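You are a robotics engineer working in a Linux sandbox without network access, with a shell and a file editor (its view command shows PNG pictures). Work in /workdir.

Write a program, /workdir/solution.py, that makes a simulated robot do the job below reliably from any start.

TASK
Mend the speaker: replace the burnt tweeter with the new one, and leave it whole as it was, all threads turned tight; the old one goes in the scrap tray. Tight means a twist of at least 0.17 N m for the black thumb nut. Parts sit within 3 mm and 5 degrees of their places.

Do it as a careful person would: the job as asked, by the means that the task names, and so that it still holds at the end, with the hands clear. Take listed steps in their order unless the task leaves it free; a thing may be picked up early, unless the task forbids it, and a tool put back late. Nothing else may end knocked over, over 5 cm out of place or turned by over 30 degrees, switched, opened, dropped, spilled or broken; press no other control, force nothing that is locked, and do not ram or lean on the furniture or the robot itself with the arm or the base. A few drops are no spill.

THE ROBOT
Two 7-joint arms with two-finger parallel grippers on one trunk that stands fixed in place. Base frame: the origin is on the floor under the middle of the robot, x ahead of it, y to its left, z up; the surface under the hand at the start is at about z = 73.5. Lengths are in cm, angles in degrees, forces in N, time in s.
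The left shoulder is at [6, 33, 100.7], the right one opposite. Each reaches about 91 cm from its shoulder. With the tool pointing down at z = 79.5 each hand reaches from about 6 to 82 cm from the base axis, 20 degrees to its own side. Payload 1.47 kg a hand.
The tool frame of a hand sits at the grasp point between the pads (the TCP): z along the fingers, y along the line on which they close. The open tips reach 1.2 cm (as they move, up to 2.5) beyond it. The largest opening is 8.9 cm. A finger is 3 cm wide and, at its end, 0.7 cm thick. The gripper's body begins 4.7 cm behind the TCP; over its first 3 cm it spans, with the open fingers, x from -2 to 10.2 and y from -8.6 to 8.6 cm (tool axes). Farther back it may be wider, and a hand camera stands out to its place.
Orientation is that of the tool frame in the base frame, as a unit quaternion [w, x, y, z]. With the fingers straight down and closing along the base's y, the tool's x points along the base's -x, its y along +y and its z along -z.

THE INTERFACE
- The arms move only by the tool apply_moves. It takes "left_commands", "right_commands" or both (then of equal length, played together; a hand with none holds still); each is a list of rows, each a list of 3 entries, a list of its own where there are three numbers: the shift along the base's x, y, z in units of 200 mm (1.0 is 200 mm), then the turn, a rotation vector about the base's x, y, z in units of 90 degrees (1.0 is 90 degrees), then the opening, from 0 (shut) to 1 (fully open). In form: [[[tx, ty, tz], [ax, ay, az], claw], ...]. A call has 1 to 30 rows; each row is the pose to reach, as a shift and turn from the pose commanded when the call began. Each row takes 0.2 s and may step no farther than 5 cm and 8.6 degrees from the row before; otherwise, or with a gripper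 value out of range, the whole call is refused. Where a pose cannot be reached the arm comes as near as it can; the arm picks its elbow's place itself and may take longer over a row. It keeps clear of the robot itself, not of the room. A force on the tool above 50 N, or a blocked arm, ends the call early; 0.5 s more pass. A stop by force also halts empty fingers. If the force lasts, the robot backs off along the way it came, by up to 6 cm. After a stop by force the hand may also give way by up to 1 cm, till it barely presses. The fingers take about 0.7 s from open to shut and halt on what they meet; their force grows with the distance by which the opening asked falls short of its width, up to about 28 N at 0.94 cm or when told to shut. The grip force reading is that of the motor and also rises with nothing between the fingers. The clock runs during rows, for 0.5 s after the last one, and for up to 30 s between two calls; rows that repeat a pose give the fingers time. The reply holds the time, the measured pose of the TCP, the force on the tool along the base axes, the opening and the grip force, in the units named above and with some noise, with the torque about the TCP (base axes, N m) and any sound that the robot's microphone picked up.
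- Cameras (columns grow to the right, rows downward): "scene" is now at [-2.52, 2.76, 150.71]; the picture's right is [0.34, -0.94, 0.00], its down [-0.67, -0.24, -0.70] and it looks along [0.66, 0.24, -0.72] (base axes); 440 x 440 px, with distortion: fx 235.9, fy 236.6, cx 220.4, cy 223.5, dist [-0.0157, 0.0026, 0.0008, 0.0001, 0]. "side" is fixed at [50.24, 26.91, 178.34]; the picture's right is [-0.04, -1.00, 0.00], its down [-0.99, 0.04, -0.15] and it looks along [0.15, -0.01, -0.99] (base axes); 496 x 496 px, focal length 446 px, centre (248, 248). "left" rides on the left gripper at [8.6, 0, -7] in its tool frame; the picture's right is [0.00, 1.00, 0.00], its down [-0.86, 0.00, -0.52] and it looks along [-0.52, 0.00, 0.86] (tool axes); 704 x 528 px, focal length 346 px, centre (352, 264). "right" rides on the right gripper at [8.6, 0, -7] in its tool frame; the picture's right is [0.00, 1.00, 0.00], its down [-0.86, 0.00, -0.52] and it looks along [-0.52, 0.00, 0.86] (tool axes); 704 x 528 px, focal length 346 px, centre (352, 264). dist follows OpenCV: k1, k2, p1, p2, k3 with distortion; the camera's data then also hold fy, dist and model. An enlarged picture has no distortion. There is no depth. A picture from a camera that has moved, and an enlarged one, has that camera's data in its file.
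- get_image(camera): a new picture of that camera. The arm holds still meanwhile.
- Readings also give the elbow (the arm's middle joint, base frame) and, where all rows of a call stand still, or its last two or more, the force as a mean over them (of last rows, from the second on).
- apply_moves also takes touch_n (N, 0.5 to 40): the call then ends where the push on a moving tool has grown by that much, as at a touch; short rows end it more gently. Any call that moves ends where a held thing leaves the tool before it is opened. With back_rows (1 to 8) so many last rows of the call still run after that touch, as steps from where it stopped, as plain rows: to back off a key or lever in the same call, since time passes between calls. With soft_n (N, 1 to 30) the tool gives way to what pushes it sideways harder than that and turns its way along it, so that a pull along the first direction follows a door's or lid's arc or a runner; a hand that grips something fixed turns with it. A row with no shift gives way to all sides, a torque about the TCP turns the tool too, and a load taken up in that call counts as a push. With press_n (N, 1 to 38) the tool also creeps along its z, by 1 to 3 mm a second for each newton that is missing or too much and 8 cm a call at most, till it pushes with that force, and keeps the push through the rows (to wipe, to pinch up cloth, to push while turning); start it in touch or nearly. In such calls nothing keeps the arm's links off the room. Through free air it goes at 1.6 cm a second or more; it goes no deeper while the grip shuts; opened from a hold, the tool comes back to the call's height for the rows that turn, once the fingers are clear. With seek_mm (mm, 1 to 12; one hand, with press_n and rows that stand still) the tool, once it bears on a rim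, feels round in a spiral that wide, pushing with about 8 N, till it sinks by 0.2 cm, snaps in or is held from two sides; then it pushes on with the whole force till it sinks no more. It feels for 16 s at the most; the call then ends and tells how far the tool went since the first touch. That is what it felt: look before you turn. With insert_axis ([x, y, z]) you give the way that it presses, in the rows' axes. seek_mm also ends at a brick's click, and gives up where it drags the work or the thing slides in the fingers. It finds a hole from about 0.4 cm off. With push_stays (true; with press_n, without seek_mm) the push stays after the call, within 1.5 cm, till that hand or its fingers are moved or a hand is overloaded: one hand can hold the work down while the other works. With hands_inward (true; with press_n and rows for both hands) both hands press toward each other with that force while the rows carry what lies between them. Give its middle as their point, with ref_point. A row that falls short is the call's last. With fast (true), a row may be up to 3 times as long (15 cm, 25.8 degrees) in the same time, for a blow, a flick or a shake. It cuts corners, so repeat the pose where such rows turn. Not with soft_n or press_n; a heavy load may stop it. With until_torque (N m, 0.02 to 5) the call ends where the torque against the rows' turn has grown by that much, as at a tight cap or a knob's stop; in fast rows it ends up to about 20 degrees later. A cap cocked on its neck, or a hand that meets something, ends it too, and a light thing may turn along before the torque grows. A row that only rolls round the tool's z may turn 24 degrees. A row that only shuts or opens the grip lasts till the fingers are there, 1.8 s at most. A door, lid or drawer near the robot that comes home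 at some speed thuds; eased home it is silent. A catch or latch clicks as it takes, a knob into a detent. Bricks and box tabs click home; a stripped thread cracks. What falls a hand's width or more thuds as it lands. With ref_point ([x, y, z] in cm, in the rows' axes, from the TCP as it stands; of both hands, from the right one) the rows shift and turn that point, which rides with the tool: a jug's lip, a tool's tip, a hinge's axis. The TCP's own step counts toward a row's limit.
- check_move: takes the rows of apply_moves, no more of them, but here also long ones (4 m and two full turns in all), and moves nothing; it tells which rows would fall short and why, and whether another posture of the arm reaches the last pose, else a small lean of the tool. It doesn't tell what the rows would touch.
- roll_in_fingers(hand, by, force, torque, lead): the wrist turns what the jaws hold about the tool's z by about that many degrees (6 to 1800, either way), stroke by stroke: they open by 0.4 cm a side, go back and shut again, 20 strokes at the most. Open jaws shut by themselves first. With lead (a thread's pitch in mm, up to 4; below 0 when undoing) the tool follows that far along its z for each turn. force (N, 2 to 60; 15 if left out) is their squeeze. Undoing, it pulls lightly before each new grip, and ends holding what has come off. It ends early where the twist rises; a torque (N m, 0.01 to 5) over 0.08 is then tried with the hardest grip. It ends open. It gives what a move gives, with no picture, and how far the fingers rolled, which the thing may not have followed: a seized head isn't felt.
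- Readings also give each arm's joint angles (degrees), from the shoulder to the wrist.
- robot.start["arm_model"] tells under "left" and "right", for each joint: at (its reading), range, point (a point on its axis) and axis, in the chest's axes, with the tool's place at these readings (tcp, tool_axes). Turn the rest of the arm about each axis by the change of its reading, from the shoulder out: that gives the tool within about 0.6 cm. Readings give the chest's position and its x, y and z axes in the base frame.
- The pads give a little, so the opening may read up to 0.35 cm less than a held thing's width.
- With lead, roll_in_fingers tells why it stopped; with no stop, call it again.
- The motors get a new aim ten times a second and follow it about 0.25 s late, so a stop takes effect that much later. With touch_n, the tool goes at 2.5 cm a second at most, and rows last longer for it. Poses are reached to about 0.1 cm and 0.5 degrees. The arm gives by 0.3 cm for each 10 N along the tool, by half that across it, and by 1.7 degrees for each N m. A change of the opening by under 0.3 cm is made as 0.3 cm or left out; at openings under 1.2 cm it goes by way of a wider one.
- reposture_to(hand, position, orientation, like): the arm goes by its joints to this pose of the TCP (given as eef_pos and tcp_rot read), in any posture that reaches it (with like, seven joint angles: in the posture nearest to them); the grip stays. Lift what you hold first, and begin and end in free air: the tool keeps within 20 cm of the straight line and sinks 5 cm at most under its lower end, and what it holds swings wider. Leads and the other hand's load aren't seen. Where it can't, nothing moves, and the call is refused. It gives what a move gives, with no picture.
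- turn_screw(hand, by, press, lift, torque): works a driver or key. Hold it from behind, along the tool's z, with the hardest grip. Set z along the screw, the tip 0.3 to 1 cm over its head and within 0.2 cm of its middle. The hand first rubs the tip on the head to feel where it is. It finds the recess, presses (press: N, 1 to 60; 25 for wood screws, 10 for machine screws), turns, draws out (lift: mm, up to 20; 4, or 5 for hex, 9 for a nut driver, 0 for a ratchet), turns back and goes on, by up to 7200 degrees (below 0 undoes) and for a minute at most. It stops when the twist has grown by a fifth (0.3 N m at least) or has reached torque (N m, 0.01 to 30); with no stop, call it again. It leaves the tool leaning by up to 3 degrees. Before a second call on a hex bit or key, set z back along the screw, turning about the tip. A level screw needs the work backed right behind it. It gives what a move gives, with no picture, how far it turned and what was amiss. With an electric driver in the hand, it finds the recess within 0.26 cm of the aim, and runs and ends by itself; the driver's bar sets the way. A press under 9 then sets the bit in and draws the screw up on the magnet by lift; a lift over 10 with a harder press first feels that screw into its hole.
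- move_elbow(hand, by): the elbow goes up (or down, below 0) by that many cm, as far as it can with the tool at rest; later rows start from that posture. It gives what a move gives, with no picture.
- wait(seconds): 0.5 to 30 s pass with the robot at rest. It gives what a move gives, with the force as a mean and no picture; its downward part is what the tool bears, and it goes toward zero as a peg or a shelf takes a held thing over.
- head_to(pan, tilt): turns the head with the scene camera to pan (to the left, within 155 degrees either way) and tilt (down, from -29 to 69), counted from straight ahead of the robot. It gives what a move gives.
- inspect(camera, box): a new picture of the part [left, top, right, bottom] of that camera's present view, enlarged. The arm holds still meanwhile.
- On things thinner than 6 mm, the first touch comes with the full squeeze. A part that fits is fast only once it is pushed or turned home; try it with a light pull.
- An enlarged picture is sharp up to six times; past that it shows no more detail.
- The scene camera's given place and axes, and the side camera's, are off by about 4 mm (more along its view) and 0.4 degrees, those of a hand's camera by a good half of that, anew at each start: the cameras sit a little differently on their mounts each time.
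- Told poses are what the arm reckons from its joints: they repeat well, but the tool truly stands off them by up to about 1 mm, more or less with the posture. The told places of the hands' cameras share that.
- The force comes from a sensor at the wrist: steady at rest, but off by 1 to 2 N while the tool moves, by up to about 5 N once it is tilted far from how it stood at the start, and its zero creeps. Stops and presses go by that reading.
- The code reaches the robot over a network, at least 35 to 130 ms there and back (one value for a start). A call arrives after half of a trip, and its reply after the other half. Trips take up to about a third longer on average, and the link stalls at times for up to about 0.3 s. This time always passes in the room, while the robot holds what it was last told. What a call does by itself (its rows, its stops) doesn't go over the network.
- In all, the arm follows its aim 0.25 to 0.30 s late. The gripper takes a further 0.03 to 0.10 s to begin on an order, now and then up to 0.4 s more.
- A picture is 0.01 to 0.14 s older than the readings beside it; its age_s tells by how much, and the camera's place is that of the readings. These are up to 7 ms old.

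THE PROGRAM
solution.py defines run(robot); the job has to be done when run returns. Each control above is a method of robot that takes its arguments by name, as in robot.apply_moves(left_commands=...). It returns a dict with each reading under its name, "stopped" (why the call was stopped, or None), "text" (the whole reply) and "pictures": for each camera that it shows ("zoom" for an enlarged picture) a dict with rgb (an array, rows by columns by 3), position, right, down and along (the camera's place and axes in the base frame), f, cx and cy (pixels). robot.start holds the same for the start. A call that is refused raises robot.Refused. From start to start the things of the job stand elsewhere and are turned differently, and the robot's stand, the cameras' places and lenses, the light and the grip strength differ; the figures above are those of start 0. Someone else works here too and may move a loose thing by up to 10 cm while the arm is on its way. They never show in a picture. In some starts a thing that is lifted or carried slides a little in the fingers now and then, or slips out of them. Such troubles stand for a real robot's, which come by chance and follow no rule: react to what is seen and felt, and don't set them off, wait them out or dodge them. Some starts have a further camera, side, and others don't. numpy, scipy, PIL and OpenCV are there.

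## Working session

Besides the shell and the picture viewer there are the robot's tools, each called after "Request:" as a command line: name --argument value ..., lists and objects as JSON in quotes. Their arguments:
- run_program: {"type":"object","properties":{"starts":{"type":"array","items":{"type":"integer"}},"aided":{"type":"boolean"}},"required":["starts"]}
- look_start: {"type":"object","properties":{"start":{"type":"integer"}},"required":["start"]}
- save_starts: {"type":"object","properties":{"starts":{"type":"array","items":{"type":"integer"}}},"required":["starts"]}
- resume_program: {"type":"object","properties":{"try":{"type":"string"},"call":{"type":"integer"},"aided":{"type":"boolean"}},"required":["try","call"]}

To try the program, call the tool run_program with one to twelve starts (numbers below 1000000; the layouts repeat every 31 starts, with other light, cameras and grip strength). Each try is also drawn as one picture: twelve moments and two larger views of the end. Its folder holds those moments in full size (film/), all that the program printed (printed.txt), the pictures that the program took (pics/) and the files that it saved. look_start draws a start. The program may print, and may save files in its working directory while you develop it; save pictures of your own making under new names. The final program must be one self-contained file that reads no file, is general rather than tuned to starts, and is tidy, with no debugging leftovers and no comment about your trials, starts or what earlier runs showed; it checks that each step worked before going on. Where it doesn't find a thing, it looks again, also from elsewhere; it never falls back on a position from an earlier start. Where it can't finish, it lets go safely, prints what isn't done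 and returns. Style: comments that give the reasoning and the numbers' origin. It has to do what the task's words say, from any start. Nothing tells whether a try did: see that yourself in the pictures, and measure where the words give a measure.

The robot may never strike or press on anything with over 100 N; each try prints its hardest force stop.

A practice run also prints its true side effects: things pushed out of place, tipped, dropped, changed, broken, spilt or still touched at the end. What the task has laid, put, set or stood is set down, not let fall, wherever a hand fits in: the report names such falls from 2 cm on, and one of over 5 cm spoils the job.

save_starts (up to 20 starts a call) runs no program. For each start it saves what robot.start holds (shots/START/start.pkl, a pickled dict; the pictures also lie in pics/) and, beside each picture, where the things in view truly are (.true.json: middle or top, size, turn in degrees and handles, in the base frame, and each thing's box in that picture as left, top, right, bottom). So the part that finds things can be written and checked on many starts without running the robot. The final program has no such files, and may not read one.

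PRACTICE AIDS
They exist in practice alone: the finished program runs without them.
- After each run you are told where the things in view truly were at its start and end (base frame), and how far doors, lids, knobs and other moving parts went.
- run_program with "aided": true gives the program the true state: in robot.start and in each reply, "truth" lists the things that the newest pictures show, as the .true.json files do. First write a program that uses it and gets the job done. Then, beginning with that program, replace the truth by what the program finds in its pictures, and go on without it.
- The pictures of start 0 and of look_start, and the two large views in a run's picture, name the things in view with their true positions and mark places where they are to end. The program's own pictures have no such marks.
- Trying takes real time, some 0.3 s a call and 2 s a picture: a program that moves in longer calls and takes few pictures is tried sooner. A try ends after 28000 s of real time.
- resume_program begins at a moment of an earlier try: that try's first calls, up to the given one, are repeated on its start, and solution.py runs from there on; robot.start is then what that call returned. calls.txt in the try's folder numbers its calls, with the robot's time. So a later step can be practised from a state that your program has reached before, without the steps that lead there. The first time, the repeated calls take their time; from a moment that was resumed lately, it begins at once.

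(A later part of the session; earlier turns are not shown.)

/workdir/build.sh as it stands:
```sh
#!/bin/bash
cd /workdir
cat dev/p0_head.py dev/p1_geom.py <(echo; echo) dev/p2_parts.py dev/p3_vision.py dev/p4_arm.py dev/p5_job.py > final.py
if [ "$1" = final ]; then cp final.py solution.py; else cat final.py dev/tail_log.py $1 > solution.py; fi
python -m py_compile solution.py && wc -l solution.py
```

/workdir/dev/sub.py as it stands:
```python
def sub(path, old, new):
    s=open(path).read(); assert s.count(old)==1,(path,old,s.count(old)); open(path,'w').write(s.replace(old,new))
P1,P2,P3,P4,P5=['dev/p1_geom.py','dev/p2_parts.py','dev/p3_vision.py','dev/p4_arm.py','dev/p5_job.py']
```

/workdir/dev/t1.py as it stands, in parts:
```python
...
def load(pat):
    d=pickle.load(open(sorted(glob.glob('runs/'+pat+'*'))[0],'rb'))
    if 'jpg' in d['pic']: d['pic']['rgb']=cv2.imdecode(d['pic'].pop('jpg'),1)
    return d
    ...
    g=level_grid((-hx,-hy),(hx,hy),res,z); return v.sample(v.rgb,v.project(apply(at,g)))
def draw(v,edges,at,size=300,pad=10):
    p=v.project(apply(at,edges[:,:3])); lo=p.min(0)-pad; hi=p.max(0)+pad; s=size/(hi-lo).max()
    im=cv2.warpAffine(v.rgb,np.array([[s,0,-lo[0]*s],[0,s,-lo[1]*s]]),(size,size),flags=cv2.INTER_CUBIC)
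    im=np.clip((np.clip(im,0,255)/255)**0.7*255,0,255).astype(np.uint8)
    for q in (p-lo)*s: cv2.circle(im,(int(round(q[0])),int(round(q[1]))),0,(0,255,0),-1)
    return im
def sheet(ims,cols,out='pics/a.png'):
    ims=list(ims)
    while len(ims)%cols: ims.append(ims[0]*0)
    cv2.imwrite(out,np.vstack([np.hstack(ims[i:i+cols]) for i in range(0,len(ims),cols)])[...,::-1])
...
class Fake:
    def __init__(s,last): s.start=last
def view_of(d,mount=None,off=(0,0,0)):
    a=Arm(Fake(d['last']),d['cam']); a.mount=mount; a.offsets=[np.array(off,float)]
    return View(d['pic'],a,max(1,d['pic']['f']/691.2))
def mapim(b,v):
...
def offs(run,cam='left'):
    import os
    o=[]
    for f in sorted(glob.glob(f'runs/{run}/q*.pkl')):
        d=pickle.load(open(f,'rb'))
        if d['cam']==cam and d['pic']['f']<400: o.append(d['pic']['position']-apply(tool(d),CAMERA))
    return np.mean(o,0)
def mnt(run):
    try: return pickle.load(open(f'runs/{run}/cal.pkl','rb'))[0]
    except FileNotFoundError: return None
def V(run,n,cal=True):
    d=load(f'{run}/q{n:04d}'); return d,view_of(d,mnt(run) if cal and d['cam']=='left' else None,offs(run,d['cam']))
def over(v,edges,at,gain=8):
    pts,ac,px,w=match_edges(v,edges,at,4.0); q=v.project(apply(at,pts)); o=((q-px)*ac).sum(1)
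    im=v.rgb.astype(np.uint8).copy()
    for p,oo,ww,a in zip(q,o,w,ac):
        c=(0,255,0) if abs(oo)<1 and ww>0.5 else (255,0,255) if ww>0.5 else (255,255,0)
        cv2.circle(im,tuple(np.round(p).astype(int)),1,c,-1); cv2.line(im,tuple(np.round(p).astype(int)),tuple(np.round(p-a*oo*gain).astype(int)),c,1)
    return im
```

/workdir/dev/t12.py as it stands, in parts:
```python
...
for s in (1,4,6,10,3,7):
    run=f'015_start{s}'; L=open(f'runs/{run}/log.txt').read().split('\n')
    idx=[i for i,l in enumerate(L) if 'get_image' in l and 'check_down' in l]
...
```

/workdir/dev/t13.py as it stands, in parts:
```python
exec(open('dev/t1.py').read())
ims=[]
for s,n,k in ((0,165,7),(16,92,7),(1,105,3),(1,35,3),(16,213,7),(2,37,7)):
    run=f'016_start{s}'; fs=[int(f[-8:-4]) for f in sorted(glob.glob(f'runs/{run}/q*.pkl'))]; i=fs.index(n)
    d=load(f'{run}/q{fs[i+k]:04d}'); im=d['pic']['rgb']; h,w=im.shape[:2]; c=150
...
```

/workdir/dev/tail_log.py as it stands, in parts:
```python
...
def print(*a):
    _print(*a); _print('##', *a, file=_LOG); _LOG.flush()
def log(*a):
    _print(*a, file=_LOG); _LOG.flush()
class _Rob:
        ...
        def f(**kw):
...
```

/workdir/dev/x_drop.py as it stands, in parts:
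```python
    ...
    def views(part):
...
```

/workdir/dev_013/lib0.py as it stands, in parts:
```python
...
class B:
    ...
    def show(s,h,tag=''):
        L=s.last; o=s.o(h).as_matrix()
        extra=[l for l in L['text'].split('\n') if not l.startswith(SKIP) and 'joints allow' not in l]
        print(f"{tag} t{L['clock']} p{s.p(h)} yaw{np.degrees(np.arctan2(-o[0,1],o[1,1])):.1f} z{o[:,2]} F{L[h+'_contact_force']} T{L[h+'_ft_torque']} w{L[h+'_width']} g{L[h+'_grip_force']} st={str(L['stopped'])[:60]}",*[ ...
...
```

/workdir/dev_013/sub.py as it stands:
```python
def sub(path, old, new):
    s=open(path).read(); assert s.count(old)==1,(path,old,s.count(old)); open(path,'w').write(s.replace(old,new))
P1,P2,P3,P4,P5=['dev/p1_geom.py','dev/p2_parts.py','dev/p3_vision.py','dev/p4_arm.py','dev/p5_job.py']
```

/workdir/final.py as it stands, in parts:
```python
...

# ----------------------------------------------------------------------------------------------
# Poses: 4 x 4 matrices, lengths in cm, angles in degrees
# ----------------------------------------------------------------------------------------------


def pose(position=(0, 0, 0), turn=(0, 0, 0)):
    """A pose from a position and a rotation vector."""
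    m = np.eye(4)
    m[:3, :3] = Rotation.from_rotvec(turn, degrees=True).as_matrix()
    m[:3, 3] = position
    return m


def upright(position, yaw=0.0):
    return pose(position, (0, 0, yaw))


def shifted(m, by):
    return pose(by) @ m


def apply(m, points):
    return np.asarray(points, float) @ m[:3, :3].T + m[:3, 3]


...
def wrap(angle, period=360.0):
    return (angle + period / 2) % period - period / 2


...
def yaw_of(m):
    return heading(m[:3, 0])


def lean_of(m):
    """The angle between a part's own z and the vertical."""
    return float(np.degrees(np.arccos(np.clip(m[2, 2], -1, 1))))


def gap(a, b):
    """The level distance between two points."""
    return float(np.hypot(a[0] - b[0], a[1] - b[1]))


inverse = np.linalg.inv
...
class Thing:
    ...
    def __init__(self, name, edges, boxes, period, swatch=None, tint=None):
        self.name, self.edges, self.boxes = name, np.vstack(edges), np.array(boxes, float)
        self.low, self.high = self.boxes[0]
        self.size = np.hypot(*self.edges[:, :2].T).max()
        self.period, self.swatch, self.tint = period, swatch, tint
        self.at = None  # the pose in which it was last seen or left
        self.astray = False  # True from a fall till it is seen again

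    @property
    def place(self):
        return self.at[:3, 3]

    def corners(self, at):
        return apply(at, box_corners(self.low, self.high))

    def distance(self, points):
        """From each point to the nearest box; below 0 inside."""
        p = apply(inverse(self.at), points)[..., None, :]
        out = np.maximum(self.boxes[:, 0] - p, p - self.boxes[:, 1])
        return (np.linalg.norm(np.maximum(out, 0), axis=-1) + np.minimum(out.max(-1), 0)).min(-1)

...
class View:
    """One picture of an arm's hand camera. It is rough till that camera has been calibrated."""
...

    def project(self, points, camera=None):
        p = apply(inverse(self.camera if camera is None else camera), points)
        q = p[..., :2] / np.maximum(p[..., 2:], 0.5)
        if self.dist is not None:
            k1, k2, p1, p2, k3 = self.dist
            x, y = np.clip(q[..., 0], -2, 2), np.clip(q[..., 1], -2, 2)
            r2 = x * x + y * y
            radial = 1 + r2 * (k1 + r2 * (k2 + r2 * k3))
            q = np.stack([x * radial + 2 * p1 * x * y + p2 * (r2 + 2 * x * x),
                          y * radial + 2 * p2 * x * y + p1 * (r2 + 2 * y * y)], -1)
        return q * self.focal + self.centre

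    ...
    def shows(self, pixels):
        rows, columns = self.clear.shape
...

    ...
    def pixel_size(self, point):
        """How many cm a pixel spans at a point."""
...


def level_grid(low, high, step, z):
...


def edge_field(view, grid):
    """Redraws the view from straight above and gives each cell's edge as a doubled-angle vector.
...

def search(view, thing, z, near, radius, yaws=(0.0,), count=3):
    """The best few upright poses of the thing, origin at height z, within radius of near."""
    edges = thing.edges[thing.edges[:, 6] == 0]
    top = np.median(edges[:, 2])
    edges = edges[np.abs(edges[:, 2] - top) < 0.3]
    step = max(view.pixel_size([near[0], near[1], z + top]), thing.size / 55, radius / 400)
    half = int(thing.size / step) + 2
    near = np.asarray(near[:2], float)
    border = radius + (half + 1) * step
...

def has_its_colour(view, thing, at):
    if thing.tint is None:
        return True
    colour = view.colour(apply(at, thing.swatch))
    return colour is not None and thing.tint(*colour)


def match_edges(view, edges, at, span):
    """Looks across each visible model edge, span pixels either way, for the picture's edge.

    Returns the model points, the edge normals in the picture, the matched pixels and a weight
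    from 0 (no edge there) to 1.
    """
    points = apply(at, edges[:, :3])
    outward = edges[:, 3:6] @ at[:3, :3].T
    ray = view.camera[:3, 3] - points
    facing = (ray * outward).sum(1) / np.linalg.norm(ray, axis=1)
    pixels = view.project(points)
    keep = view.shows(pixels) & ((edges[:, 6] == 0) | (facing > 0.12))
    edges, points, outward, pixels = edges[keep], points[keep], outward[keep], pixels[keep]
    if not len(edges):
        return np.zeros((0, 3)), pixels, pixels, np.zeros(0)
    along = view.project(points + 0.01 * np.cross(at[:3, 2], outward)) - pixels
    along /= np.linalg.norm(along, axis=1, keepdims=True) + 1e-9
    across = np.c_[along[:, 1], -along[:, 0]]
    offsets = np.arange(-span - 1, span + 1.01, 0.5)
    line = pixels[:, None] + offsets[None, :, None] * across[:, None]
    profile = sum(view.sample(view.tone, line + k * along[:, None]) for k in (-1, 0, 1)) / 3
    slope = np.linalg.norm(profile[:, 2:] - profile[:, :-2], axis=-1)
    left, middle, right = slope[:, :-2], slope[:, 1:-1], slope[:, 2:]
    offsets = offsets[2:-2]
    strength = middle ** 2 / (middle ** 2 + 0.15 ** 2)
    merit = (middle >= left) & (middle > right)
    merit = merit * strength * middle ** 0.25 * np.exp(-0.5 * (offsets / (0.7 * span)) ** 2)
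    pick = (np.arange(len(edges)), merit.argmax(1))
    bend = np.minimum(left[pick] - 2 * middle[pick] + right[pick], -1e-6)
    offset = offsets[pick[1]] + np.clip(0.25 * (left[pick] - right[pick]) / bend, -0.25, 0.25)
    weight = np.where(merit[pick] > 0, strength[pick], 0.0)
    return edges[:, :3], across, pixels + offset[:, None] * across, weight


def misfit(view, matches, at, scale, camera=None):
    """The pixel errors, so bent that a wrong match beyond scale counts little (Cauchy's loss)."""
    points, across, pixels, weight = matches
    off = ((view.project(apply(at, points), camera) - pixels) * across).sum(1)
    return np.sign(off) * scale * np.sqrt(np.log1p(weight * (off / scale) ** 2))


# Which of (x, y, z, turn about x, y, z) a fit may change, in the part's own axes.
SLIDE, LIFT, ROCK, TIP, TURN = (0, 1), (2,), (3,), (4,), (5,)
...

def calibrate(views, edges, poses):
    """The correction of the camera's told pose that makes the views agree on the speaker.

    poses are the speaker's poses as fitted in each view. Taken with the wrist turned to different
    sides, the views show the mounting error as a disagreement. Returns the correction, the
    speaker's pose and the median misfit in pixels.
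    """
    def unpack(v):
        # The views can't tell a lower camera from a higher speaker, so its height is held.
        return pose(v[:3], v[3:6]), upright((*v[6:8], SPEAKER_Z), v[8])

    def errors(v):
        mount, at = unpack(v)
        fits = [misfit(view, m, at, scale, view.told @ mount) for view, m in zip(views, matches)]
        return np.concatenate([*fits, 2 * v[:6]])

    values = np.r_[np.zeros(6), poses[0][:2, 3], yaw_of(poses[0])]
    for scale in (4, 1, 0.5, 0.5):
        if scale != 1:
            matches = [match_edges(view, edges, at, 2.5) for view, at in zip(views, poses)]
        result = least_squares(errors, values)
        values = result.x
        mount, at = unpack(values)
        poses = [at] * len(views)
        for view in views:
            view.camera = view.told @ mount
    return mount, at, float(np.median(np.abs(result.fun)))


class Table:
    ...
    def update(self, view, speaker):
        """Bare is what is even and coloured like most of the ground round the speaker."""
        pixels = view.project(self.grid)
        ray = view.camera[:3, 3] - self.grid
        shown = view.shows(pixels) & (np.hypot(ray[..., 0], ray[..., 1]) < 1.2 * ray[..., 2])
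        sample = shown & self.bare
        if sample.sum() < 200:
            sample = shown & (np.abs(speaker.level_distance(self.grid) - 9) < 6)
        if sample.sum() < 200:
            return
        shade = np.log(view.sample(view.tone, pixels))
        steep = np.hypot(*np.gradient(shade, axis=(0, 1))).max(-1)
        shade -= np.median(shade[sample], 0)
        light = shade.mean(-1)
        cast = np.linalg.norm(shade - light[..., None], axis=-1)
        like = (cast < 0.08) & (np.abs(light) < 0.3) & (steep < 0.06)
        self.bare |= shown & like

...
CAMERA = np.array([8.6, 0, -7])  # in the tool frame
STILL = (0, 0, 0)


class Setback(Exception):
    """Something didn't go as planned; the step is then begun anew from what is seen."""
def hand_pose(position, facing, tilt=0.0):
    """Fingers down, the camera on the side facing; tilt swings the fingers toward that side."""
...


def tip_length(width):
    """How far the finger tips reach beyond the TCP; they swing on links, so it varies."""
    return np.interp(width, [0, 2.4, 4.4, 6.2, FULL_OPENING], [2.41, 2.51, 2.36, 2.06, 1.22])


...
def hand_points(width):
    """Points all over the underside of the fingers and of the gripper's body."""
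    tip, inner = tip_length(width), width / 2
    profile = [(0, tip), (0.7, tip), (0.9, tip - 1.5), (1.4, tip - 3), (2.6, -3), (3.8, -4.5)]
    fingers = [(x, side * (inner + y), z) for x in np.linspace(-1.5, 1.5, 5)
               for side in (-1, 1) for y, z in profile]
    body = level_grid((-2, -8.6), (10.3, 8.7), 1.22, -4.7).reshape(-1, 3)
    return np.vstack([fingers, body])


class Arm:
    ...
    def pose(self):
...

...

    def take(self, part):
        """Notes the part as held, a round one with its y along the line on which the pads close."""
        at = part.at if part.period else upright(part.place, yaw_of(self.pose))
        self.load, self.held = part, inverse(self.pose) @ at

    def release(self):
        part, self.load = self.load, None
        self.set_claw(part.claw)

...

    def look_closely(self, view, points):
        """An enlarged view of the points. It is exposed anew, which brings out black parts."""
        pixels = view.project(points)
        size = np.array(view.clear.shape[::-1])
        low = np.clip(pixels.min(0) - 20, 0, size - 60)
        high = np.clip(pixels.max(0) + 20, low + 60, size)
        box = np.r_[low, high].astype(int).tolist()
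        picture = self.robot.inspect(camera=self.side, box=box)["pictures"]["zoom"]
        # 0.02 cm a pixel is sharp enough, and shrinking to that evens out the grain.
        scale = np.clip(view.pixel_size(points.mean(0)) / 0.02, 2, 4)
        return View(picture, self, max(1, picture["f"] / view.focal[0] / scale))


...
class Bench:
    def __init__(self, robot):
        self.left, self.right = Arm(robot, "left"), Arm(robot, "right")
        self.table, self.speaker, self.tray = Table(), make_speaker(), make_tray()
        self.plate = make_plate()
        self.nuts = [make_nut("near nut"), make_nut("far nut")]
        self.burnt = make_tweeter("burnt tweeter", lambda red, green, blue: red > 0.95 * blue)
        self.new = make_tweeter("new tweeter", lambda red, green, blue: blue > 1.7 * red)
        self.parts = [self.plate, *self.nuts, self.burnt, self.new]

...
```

View /workdir/pics/a.png

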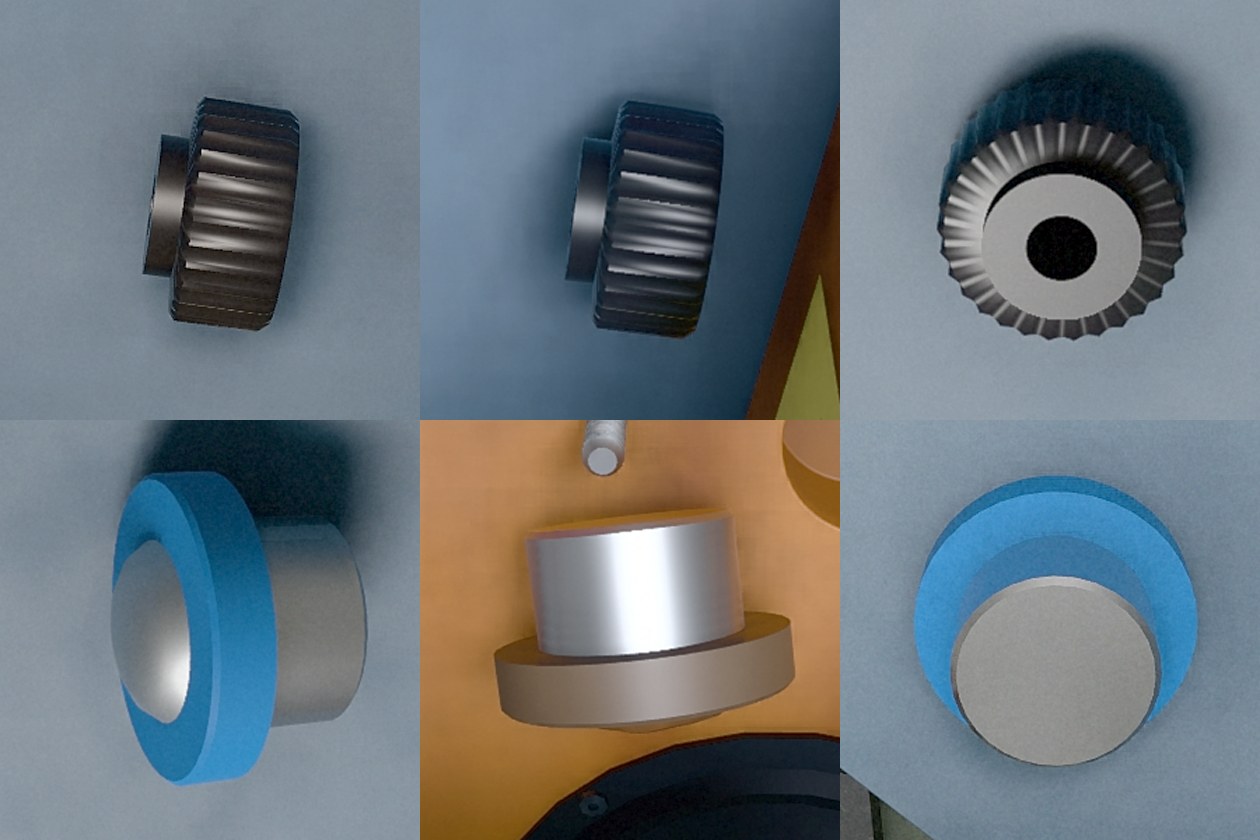

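```bash
cd /workdir && cp -r dev dev_015 && cat > dev/p2_parts.py <<'E'
# ----------------------------------------------------------------------------------------------
# The things on the table. Their sizes were measured on the parts, from several sides.
# ----------------------------------------------------------------------------------------------

TABLE_Z = 73.5
SPEAKER_Z = TABLE_Z + 7.5       # the face that bears the tweeter, the plate and the studs
TRAY_Z = TABLE_Z + 0.4          # the tray's floor
STUD_X, STUD_HEIGHT = 4.5, 2.2  # the studs stand either side of the tweeter's hole
NUT_SEAT = 1.4                  # a nut's foot over that face when it bears on the plate
NUT_START = 2.0                 # and when its thread just takes
PITCH = 0.1                     # M6 thread
TIGHT = 0.17                    # N m, as the task sets it


def outline(half_x, half_y, corner, z, spacing, centre=(0, 0)):
    """Points on a level rectangle with round corners, each with the way the edge runs there."""
    rows = []
    for quarter, (sx, sy) in enumerate([(1, 1), (-1, 1), (-1, -1), (1, -1)]):
        hub = np.array([sx * (half_x - corner), sy * (half_y - corner)])
        count = max(2, round(np.pi / 2 * corner / spacing))
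        for angle in (quarter + (np.arange(count) + 0.5) / count) * np.pi / 2:
            normal = np.array([np.cos(angle), np.sin(angle)])
            rows.append([*(hub + corner * normal), *normal])
        normal = np.round([-np.sin(quarter * np.pi / 2), np.cos(quarter * np.pi / 2)])
        length = 2 * ((half_y if quarter % 2 else half_x) - corner)
        count = round(length / spacing)
        for way in (np.arange(count) + 0.5) / max(count, 1) * length:
            point = hub + corner * normal + way * np.array([-normal[1], normal[0]])
            rows.append([*point, *normal])
    return np.array([[x + centre[0], y + centre[1], z, -ny, nx, 0] for x, y, nx, ny in rows])


def ring(radius, z, spacing, centre=(0, 0)):
    return outline(radius, radius, radius, z, spacing, centre)


def box_corners(low, high):
    return np.array(list(itertools.product(*zip(low, high))), float)


class Thing:
    """Something known by its edges and by the boxes (low, high) that it fills in its own frame.

    period is the turn after which it looks the same, 0 for a round thing. tint tests the
    colour at the points swatch, where the shape alone doesn't tell which thing it is.
    """

    def __init__(self, name, edges, boxes, period, swatch=None, tint=None):
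        self.name, self.edges, self.boxes = name, np.vstack(edges), np.array(boxes, float)
        self.low, self.high = self.boxes[0]
        self.size = np.hypot(*self.edges[:, :2].T).max()
        self.period, self.swatch, self.tint = period, swatch, tint
        self.at = None  # the pose in which it was last seen or left
        self.astray = False  # True from a fall till it is seen again

    @property
    def place(self):
        return self.at[:3, 3]

    def corners(self, at):
        return apply(at, box_corners(self.low, self.high))

    def showing(self, at, eye):
        """The edges that face the eye, and for each whether a picture is bound to show it."""
        return self.edges, np.ones(len(self.edges), bool)

    def distance(self, points):
        """From each point to the nearest box; below 0 inside."""
        p = apply(inverse(self.at), points)[..., None, :]
        out = np.maximum(self.boxes[:, 0] - p, p - self.boxes[:, 1])
        return (np.linalg.norm(np.maximum(out, 0), axis=-1) + np.minimum(out.max(-1), 0)).min(-1)

    def level_distance(self, points):
        """The same as seen from above, to the first and main box."""
        p = apply(inverse(upright(self.place, yaw_of(self.at))), points)[..., :2]
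        out = np.maximum(self.low[:2] - p, p - self.high[:2])
        return np.linalg.norm(np.maximum(out, 0), axis=-1) + np.minimum(out.max(-1), 0)

    def covers(self, point):
        return self.at is not None and self.level_distance(point) < 0

    def hides(self, points, eye):
        """Whether it stands between each point and the eye, within 10 cm of the point."""
        way = points[:, None] + unit(eye - points)[:, None] * np.arange(0.3, 10, 0.8)[:, None]
        return self.distance(way).min(1) < -0.25


class Part(Thing):
    """A thing that gets picked up across its width, with the TCP at grip over its origin.

    grip leaves the finger tips, which reach 2.2 to 2.5 cm beyond the TCP at these widths,
    0.25 cm over the face that the part rests on. claw opens the fingers by 0.7 to 1 cm a side.
    """

    def __init__(self, *description, grip, claw, **colour):
        super().__init__(*description, **colour)
        self.width, self.grip, self.claw = 2 * self.high[1], grip, claw

    def postures(self):
        """The turns in which it may come to rest after a fall, in groups of like ones."""
        leans = [STILL, (25, 0, 0), (-25, 0, 0), (0, 20, 0), (0, -20, 0)]
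        return [[upright(STILL, yaw) @ pose(turn=lean) for yaw in range(0, 180, 4)]
                for lean in leans]


class RoundPart(Part):
    """A part made of drums (radius, bottom, top), which lies on its side at side_lean degrees.

    screen is what may stand in front of it. Of a black one, only the silhouette always shows.
    """

    def __init__(self, name, edges, drums, side_lean, screen, black=False, **more):
        self.drums, self.side_lean, self.screen, self.black = np.array(drums), side_lean, screen, black
        radius, _, top = np.round(self.drums.max(0), 1)
        box = [(-radius, -radius, self.drums[:, 1].min()), (radius, radius, top)]
        super().__init__(name, edges, [box], 0, **more)

    def postures(self):
        return [[upright(STILL, yaw) @ pose(turn=(0, lean, 0))
                 for yaw in range(0, 360, 20 if lean % 180 else 360)]
                for lean in (0, 30, self.side_lean, 180)]

    def pierced(self, points, rays, start):
        """Whether each line runs through a drum, farther than start from its point."""
        radius, bottom, top = (self.drums + (-0.04, 0.04, -0.04)).T  # grazing doesn't count
        (x, y, z), (dx, dy, dz) = points.T[..., None], rays.T[..., None] + 1e-9
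        level = dx * dx + dy * dy
        middle = -(x * dx + y * dy) / level
        half = np.sqrt(np.maximum(middle ** 2 - (x * x + y * y - radius ** 2) / level, 0))
        enter, leave = np.sort([(bottom - z) / dz, (top - z) / dz], axis=0)
        enter = np.maximum(np.maximum(enter, middle - half), start)
        return (np.minimum(leave, middle + half) > enter).any(1)

    def showing(self, at, eye):
        own, edges = apply(inverse(at), eye), [self.edges]
        aside = np.hypot(*own[:2])
        for radius, bottom, top in self.drums[self.drums[:, 0] < aside]:
            # A drum's wall is outlined where the lines of sight touch it.
            count = int(12 * (top - bottom) / self.size * aside / np.linalg.norm(own))
            for angle in np.arctan2(own[1], own[0]) + np.arccos(radius / aside) * np.array([-1, 1]):
                edges += [[radius * np.cos(angle), radius * np.sin(angle), z, 0, 0, 1]
                          for z in np.linspace(bottom, top, count + 2)[1:-1]]
        edges = np.vstack(edges)
        edges = edges[~self.pierced(edges[:, :3], unit(own - edges[:, :3]), 0.05)
                      & ~self.screen.hides(apply(at, edges[:, :3]), eye)]
        if not self.black:
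            return edges, np.ones(len(edges), bool)
        rays = unit(own - edges[:, :3])
        beside = 0.12 * unit(np.cross(rays, edges[:, 3:]))
        return edges, ~(self.pierced(edges[:, :3] + beside, rays, -9)
                        & self.pierced(edges[:, :3] - beside, rays, -9))


def make_speaker():
    """The origin is the middle of the tweeter's hole; x runs along the studs."""
    edges = [outline(7.5, 12.5, 0.6, 0, 0.5, (0, -6.8)), ring(6.0, 0.15, 0.5, (0, -11.8))]
    studs = [[(x - 0.3, -0.3, 0), (x + 0.3, 0.3, STUD_HEIGHT)] for x in (-STUD_X, STUD_X)]
    return Thing("speaker", edges, [[(-7.5, -19.3, -7.5), (7.5, 5.7, 0)], *studs], 360)


def make_tray():
    walls = [[(x - 0.2, -5.5, 0), (x + 0.2, 5.5, 2.5)] for x in (-6.3, 6.3)]
    walls += [[(-6.5, y - 0.2, 0), (6.5, y + 0.2, 2.5)] for y in (-5.3, 5.3)]
    return Thing("scrap tray", [outline(6.35, 5.35, 0.95, 2.45, 0.4)],
                 [[(-6.5, -5.5, 0), (6.5, 5.5, 0.4)], *walls], 180,
                 swatch=ring(4.0, 1.5, 1.0)[:, :3],
                 tint=lambda red, green, blue: red > 1.4 * max(green, blue))


def make_plate():
    edges = [outline(5.99, 2.78, 1.2, 1.4, 0.3), ring(1.5, 1.07, 0.3),
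             ring(0.365, 1.39, 0.2, (STUD_X, 0)), ring(0.365, 1.39, 0.2, (-STUD_X, 0))]
    return Part("face plate", edges, [[(-6, -2.8, 0), (6, 2.8, 1.4)]], 180, grip=2.45, claw=0.85)


def make_nut(name, speaker):
    """A knurled body on a narrow collar; the origin is under the collar."""
    edges = [ring(1.13, 1.39, 0.1), ring(0.755, 1.38, 0.12), ring(0.33, 1.37, 0.1),
             ring(1.17, 0.42, 0.1), ring(0.72, 0, 0.1), ring(0.32, 0, 0.1)]
    return RoundPart(name, edges, [(0.72, 0, 0.45), (1.18, 0.38, 1.4)], 90, speaker, black=True,
                     grip=2.75, claw=0.44)


def make_tweeter(name, speaker, tint):
    """A dome on a flange, under which the origin is, and from which the magnet hangs."""
    edges = [ring(2.29, 0.88, 0.2), ring(1.345, 1.0, 0.2), ring(2.29, 0.04, 0.3),
             ring(1.6, -1.72, 0.25)]
    return RoundPart(name, edges, [(1.6, -1.8, 0.1), (2.29, 0, 0.9)], 68, speaker,
                     grip=2.55, claw=0.72, swatch=ring(1.85, 1.0, 0.5)[:, :3], tint=tint)

E
cat > /tmp/e3.py <<'E'
exec(open('dev/sub.py').read())
sub(P1, "def pose(position=(0, 0, 0), turn=(0, 0, 0)):", "STILL = (0, 0, 0)\n\n\ndef pose(position=STILL, turn=STILL):")
sub(P1, "# ----------------------------------------------------------------------------------------------\n\n\nSTILL", "# ----------------------------------------------------------------------------------------------\n\nSTILL")
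sub(P1, "def gap(a, b):", '''def unit(vectors):
    return vectors / (np.linalg.norm(vectors, axis=-1, keepdims=True) + 1e-9)


def gap(a, b):''')
sub(P4, "STILL = (0, 0, 0)\n", "")
s=open(P3).read()
a=s.index('def search('); b=s.index('def has_its_colour(')
s=s[:a]+'''def search(view, thing, turns, z, near, radius, count=3):
    """The best few poses of the thing in any of the turns, its origin at height z round near."""
    origin = np.array([near[0], near[1], z])
    shapes = [thing.showing(shifted(turn, origin), view.eye)[0] for turn in turns]
    shapes = [(apply(turn, s[:, :3]), apply(turn, s[:, 3:])) for turn, s in zip(turns, shapes)]
    heights = np.concatenate([points[:, 2] for points, _ in shapes])
    if not len(heights):
        return []
    # The picture is redrawn at the height of most edges; the others go there along the sight.
    level = np.median(heights)
    slant = (view.eye - origin)[:2] / (view.eye[2] - z - level)
    shapes = [(p[:, :2] - (p[:, 2:] - level) * slant, t[:, :2] - t[:, 2:] * slant)
              for p, t in shapes]
    step = max(view.pixel_size(origin + (0, 0, level)), thing.size / 55, radius / 400)
    half = int(max(np.abs(points).max(initial=0) for points, _ in shapes) / step) + 2
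    border = radius + (half + 1) * step
    grid = level_grid(origin[:2] - border, origin[:2] + border, step, z + level)
    field = edge_field(view, grid)
    best = np.full(np.subtract(grid.shape[:2], 2 * half), -1, np.float32)
    best_turn = np.zeros(best.shape, int)
    for number, (points, runs) in enumerate(shapes):
        cells = np.round(points / step).astype(int) + half
        angle = 2 * np.arctan2(runs[:, 0], -runs[:, 1])
        pattern = np.zeros((2 * half + 1, 2 * half + 1, 2), np.float32)
        np.add.at(pattern, (cells[:, 1], cells[:, 0]), np.c_[np.cos(angle), np.sin(angle)])
        score = cv2.matchTemplate(field, pattern / max(len(points), 70), cv2.TM_CCORR)
        best_turn[score > best] = number
        best = np.maximum(best, score)
    found = []
    for _ in range(40):
        _, score, _, (column, row) = cv2.minMaxLoc(best)
        if score < 0.1 or len(found) == count:
            break
        cv2.circle(best, (column, row), max(2, int(0.25 * thing.size / step)), -1.0, -1)
        at = shifted(turns[best_turn[row, column]], (*grid[row + half, column + half, :2], z))
        if has_its_colour(view, thing, at):
            found.append(at)
    return found


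'''+s[b:]
a=s.index('def match_edges('); b=s.index('    across = np.c_[along')
s=s[:a]+'''def match_edges(view, thing, at, span):
    """Looks across each visible edge of the thing, span pixels either way, for the picture's.

    Returns the model points, the edge normals in the picture, the matched pixels, a weight
    from 0 (no edge there) to 1, and which edges the picture was bound to show.
    """
    edges, bound = thing.showing(at, view.eye)
    pixels = view.project(apply(at, edges[:, :3]))
    keep = view.shows(pixels)
    edges, bound, pixels = edges[keep], bound[keep], pixels[keep]
    if not len(edges):
        return edges[:, :3], pixels, pixels, np.zeros(0), bound
    along = unit(view.project(apply(at, edges[:, :3] + 0.01 * edges[:, 3:])) - pixels)
'''+s[b:]
open(P3,'w').write(s)
sub(P3, "across, pixels + offset[:, None] * across, weight\n", "across, pixels + offset[:, None] * across, weight, bound\n")
sub(P3, "    points, across, pixels, weight = matches\n", "    points, across, pixels, weight, _ = matches\n")
sub(P3, '''    def project(self, points, camera=None):''', '''    @property
    def eye(self):
        return self.camera[:3, 3]

    def project(self, points, camera=None):''')
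s=open(P3).read()
a=s.index('# Which of (x, y, z'); b=s.index('def calibrate(')
s=s[:a]+'''# What a fit may change: shifts along the base's axes, and turns about the thing's own.
SLIDE, LIFT, ROCK, TIP, TURN = (0, 1), (2,), (3,), (4,), (5,)
ANY = SLIDE + LIFT + ROCK + TIP + TURN


def fit(views, thing, at, free, slack=0.0):
    """Draws the thing onto the pictures' edges, from which it may lie slack cm off.

    Returns the pose, the share of its visible edge points that lie on an edge, and their number.
    """
    def changed(values):
        full = np.zeros(6)
        full[free] = values
        return shifted(at @ pose(turn=10 * full[3:]), full[:3])

    def errors(values):
        # The small pull toward the start keeps what the edges don't tell from running off.
        new = changed(values)
        return np.concatenate([0.3 * values, *(misfit(view, matched, new, reach / 4)
                                               for view, matched in zip(views, matches))])

    free = [way for way in free if thing.period or way not in TURN]
    span = np.clip(slack / views[0].pixel_size(at[:3, 3]), 4, 16)
    for reach in [*np.geomspace(span, 2, 2 if span < 6 else 3), 2.0]:
        matches = [match_edges(view, thing, at, reach) for view in views]
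        if sum(matched[3].sum() for matched in matches) < 10:
            return at, 0.0, 0.0
        at = changed(least_squares(errors, np.zeros(len(free)), max_nfev=15).x)
    met = sought = 0.0
    for view in views:
        points, across, pixels, weight, bound = match_edges(view, thing, at, 2.0)
        off = ((view.project(apply(at, points)) - pixels) * across).sum(1)
        met += (weight * (np.abs(off) < 1.0)).sum()
        sought += np.maximum(bound, weight).sum()
    # Under 70 points are too few to tell a thing by, so those lacking count as missed.
    return at, met / max(sought, 70), met


def settle(view, thing, guess, slack):
    """Fits the thing at the height and lean of the guess. Returns what fit returns."""
    z, big = guess[2, 3], thing.size > 10
    at, share, met = loose = fit([view], thing, guess, SLIDE + TURN, slack)
    if share > 0.2 and view.rough:
        # As told, the camera may stand 0.6 cm too near or too far, which changes the size.
        loose = fit([view], thing, at, SLIDE + TURN + LIFT, 0.4)
    if loose[1] > 0.35 and big:
        # On a big thing even the 1 mm by which the hand's told pose is off shows.
        loose = fit([view], thing, loose[0], ANY)
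    if abs(loose[0][2, 3] - z) > 1.3 or lean_of(loose[0]) > 2 or loose[1] < share:
        return at, share, met
    return upright((*loose[0][:2, 3], z), yaw_of(loose[0])) if big else at, *loose[1:]


'''+s[b:]
open(P3,'w').write(s)
sub(P3, "def calibrate(views, edges, poses):", "def calibrate(views, speaker, poses):")
sub(P3, "match_edges(view, edges, at, 2.5)", "match_edges(view, speaker, at, 2.5)")
sub(P3, "ray = view.camera[:3, 3] - self.grid", "ray = view.eye - self.grid")
# ---- arm
sub(P4, '''def tip_length(width):''', '''def tilt_for(held):
    """The hand's tilt at which a part held in that pose is upright."""
    return wrap(np.degrees(np.arctan2(held[0, 2], -held[2, 2])) - 80) + 80


def tip_length(width):''')
sub(P4, '''    """Points all over the underside of the fingers and of the gripper's body."""''', '''    """Points all over the fingers, the underside of the gripper's body, and the wrist."""''')
sub(P4, '''    return np.vstack([fingers, body])''', '''    wrist = [ring(5, z, 3)[:, :3] for z in range(-9, -25, -3)]
    return np.vstack([fingers, body, *wrist])''')
s=open(P4).read()
a=s.index('    def take('); b=s.index('    def release(')
s=s[:a]+'''    def take(self, part):
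        """Notes the part as held. The pads have centred it and turned it square to them."""
        held = inverse(self.pose) @ part.at
        square = hand_pose(STILL, 180 if part.period and held[1, 1] > 0 else 0, tilt_for(held))
        self.load, self.held = part, shifted(inverse(square), held[:3, 3] * (1, 0, 1))

'''+s[b:]
a=s.index('    def look_closely(')
s=s[:a]+'''    def look_closely(self, view, part, at):
        """An enlarged view of where the part is taken to be."""
        pixels = view.project(part.corners(at))
        size = np.array(view.clear.shape[::-1])
        low = np.clip(pixels.min(0) - 20, 0, size - 60)
        high = np.clip(pixels.max(0) + 20, low + 60, size)
        box = np.r_[low, high].astype(int).tolist()
        picture = self.robot.inspect(camera=self.side, box=box)["pictures"]["zoom"]
        # About 120 pixels across a part are enough, and shrinking to that evens out the grain.
        scale = np.clip(view.pixel_size(at[:3, 3]) / min(part.size / 58, 0.05), 1, 4)
        return View(picture, self, max(1, picture["f"] / view.focal[0] / scale))


'''
open(P4,'w').write(s)
sub(P5, 'self.nuts = [make_nut("near nut"), make_nut("far nut")]', 'self.nuts = [make_nut(name, self.speaker) for name in ("near nut", "far nut")]')
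sub(P5, '''make_tweeter("burnt tweeter", lambda''', '''make_tweeter("burnt tweeter", self.speaker,
                                  lambda''')
sub(P5, '''make_tweeter("new tweeter", lambda''', '''make_tweeter("new tweeter", self.speaker,
                                lambda''')
s=open('dev/t1.py').read()
s=s.replace("def draw(v,edges,at,size=300,pad=10):\n    p=v.project(apply(at,edges[:,:3]));","def draw(v,thing,at,size=300,pad=10):\n    e,bd=thing.showing(at,v.eye); p=v.project(apply(at,e[:,:3]));")
s=s.replace("    for q in (p-lo)*s: cv2.circle(im,(int(round(q[0])),int(round(q[1]))),0,(0,255,0),-1)","    for q,b_ in zip((p-lo)*s,bd): cv2.circle(im,(int(round(q[0])),int(round(q[1]))),1,(0,255,0) if b_ else (255,255,0),-1)")
s=s.replace("pts,ac,px,w=match","pts,ac,px,w,_=match")
s=s.replace("def view_of(d,mount=None,off=(0,0,0)):","def view_of(d,mount=None,off=(0,0,0),k=2):").replace("d['pic']['f']/691.2","d['pic']['f']/345.6/k")
s=s.replace("def V(run,n,cal=True):\n    d=load(f'{run}/q{n:04d}'); return d,view_of(d,mnt(run) if cal and d['cam']=='left' else None,offs(run,d['cam']))","import functools; offs=functools.cache(offs)\ndef V(run,n,cal=True,k=2):\n    d=load(f'{run}/q{n:04d}'); return d,view_of(d,mnt(run) if cal and d['cam']=='left' else None,offs(run,d['cam']),k)")
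open('dev/t1.py','w').write(s)
E
python /tmp/e3.py && ./build.sh && cat > dev/t14.py <<'E'
exec(open('dev/t1.py').read())
def case(s,n,name):
    run=f'016_start{s}'; fs=[int(f[-8:-4]) for f in sorted(glob.glob(f'runs/{run}/q*.pkl'))]; i=fs.index(n)
    d,top=V(run,n); b=Bench(Fake(d['last'])); b.speaker.at=pickle.load(open(f'runs/{run}/cal.pkl','rb'))[1]
    part={p.name:p for p in b.parts}[name]
    L=[l for l in open(f'runs/{run}/log.txt') if l.startswith(f'DROP {name} {n} ')][0]
    import re; c=np.array(eval(re.findall(r'\[[^\]]*,[^\]]*\]',L)[0])); tilt=int(L.split()[-1])
    zs=[]
    for k in (1,3,5,7):
        if i+k>=len(fs): break
        _,base=V(run,fs[i+k-1]); sc=np.clip(base.pixel_size(c)/min(part.size/58,0.05),1,4)
        zs.append(V(run,fs[i+k],k=sc)[1])
    return b,part,top,zs,c,tilt
def truepose(part,zs,c,tilt):
    mid=(0,0,-0.2 if 'twee' in part.name else 0.7); best=None
    for yaw in range(0,360,10 if tilt%180 or part.period else 360):
        t=upright(STILL,yaw)@pose(turn=(0,tilt,0)); r=fit(zs,part,shifted(t,c-apply(t,mid)),ANY,0.25)
        if best is None or r[2]>best[2]: best=r
    return best
CASES=((0,165,'far nut'),(6,106,'near nut'),(1,105,'near nut'),(4,95,'near nut'),(16,161,'far nut'),(1,35,'new tweeter'),(16,213,'burnt tweeter'),(2,37,'new tweeter'),(0,35,'new tweeter'))
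if __name__=='__main__':
    ims=[]
    for cs in CASES:
        b,part,top,zs,c,tilt=case(*cs); at,sh,met=truepose(part,zs,c,tilt)
        print(cs,tilt,round(lean_of(at),1),apply(at,(0,0,-0.2 if 'twee' in part.name else 0.7))-c,round(sh,2),[round(fit([z],part,at,SLIDE)[1],2) for z in zs])
        ims.append([draw(z,part,at,210,6) for z in zs])
    sheet([r[k] for k in range(4) for r in ims],len(ims))
E
python dev/t14.py
```

```text
1498 solution.py
(0, 165, 'far nut') 90 88.0 [ 0.03  -0.025  0.052] 0.59 [np.float32(0.61), np.float32(0.62), np.float32(0.66), np.float32(0.63)]
(6, 106, 'near nut') 90 90.9 [ 0.036  0.019 -0.017] 0.67 [np.float32(0.67), np.float32(0.67), np.float32(0.79), np.float32(0.7)]
(1, 105, 'near nut') 180 177.7 [0.041 0.013 0.114] 0.58 [np.float32(0.58), np.float32(0.62), np.float32(0.62), np.float32(0.66)]
(4, 95, 'near nut') 0 1.2 [-0.003 -0.023  0.007] 0.79 [np.float32(0.91), np.float32(0.87), np.float32(0.79), np.float32(0.75)]
(16, 161, 'far nut') 180 176.8 [-0.064 -0.015 -0.017] 0.55 [np.float32(0.51), np.float32(0.63), np.float32(0.7), np.float32(0.68)]
(1, 35, 'new tweeter') 68 66.9 [ 0.054  0.061 -0.036] 0.65 [np.float32(0.64), np.float32(0.68), np.float32(0.89), np.float32(0.72)]
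(16, 213, 'burnt tweeter') 68 67.0 [ 0.037  0.022 -0.053] 0.55 [np.float32(0.61), np.float32(0.78), np.float32(0.65), np.float32(0.76)]
(2, 37, 'new tweeter') 180 179.5 [ 0.02  -0.06   0.112] 0.83 [np.float32(0.85), np.float32(0.85), np.float32(0.92), np.float32(0.88)]
(0, 35, 'new tweeter') 0 0.7 [-0.008 -0.003 -0.078] 0.93 [np.float32(0.95), np.float32(0.9), np.float32(0.95), np.float32(0.97)]
```

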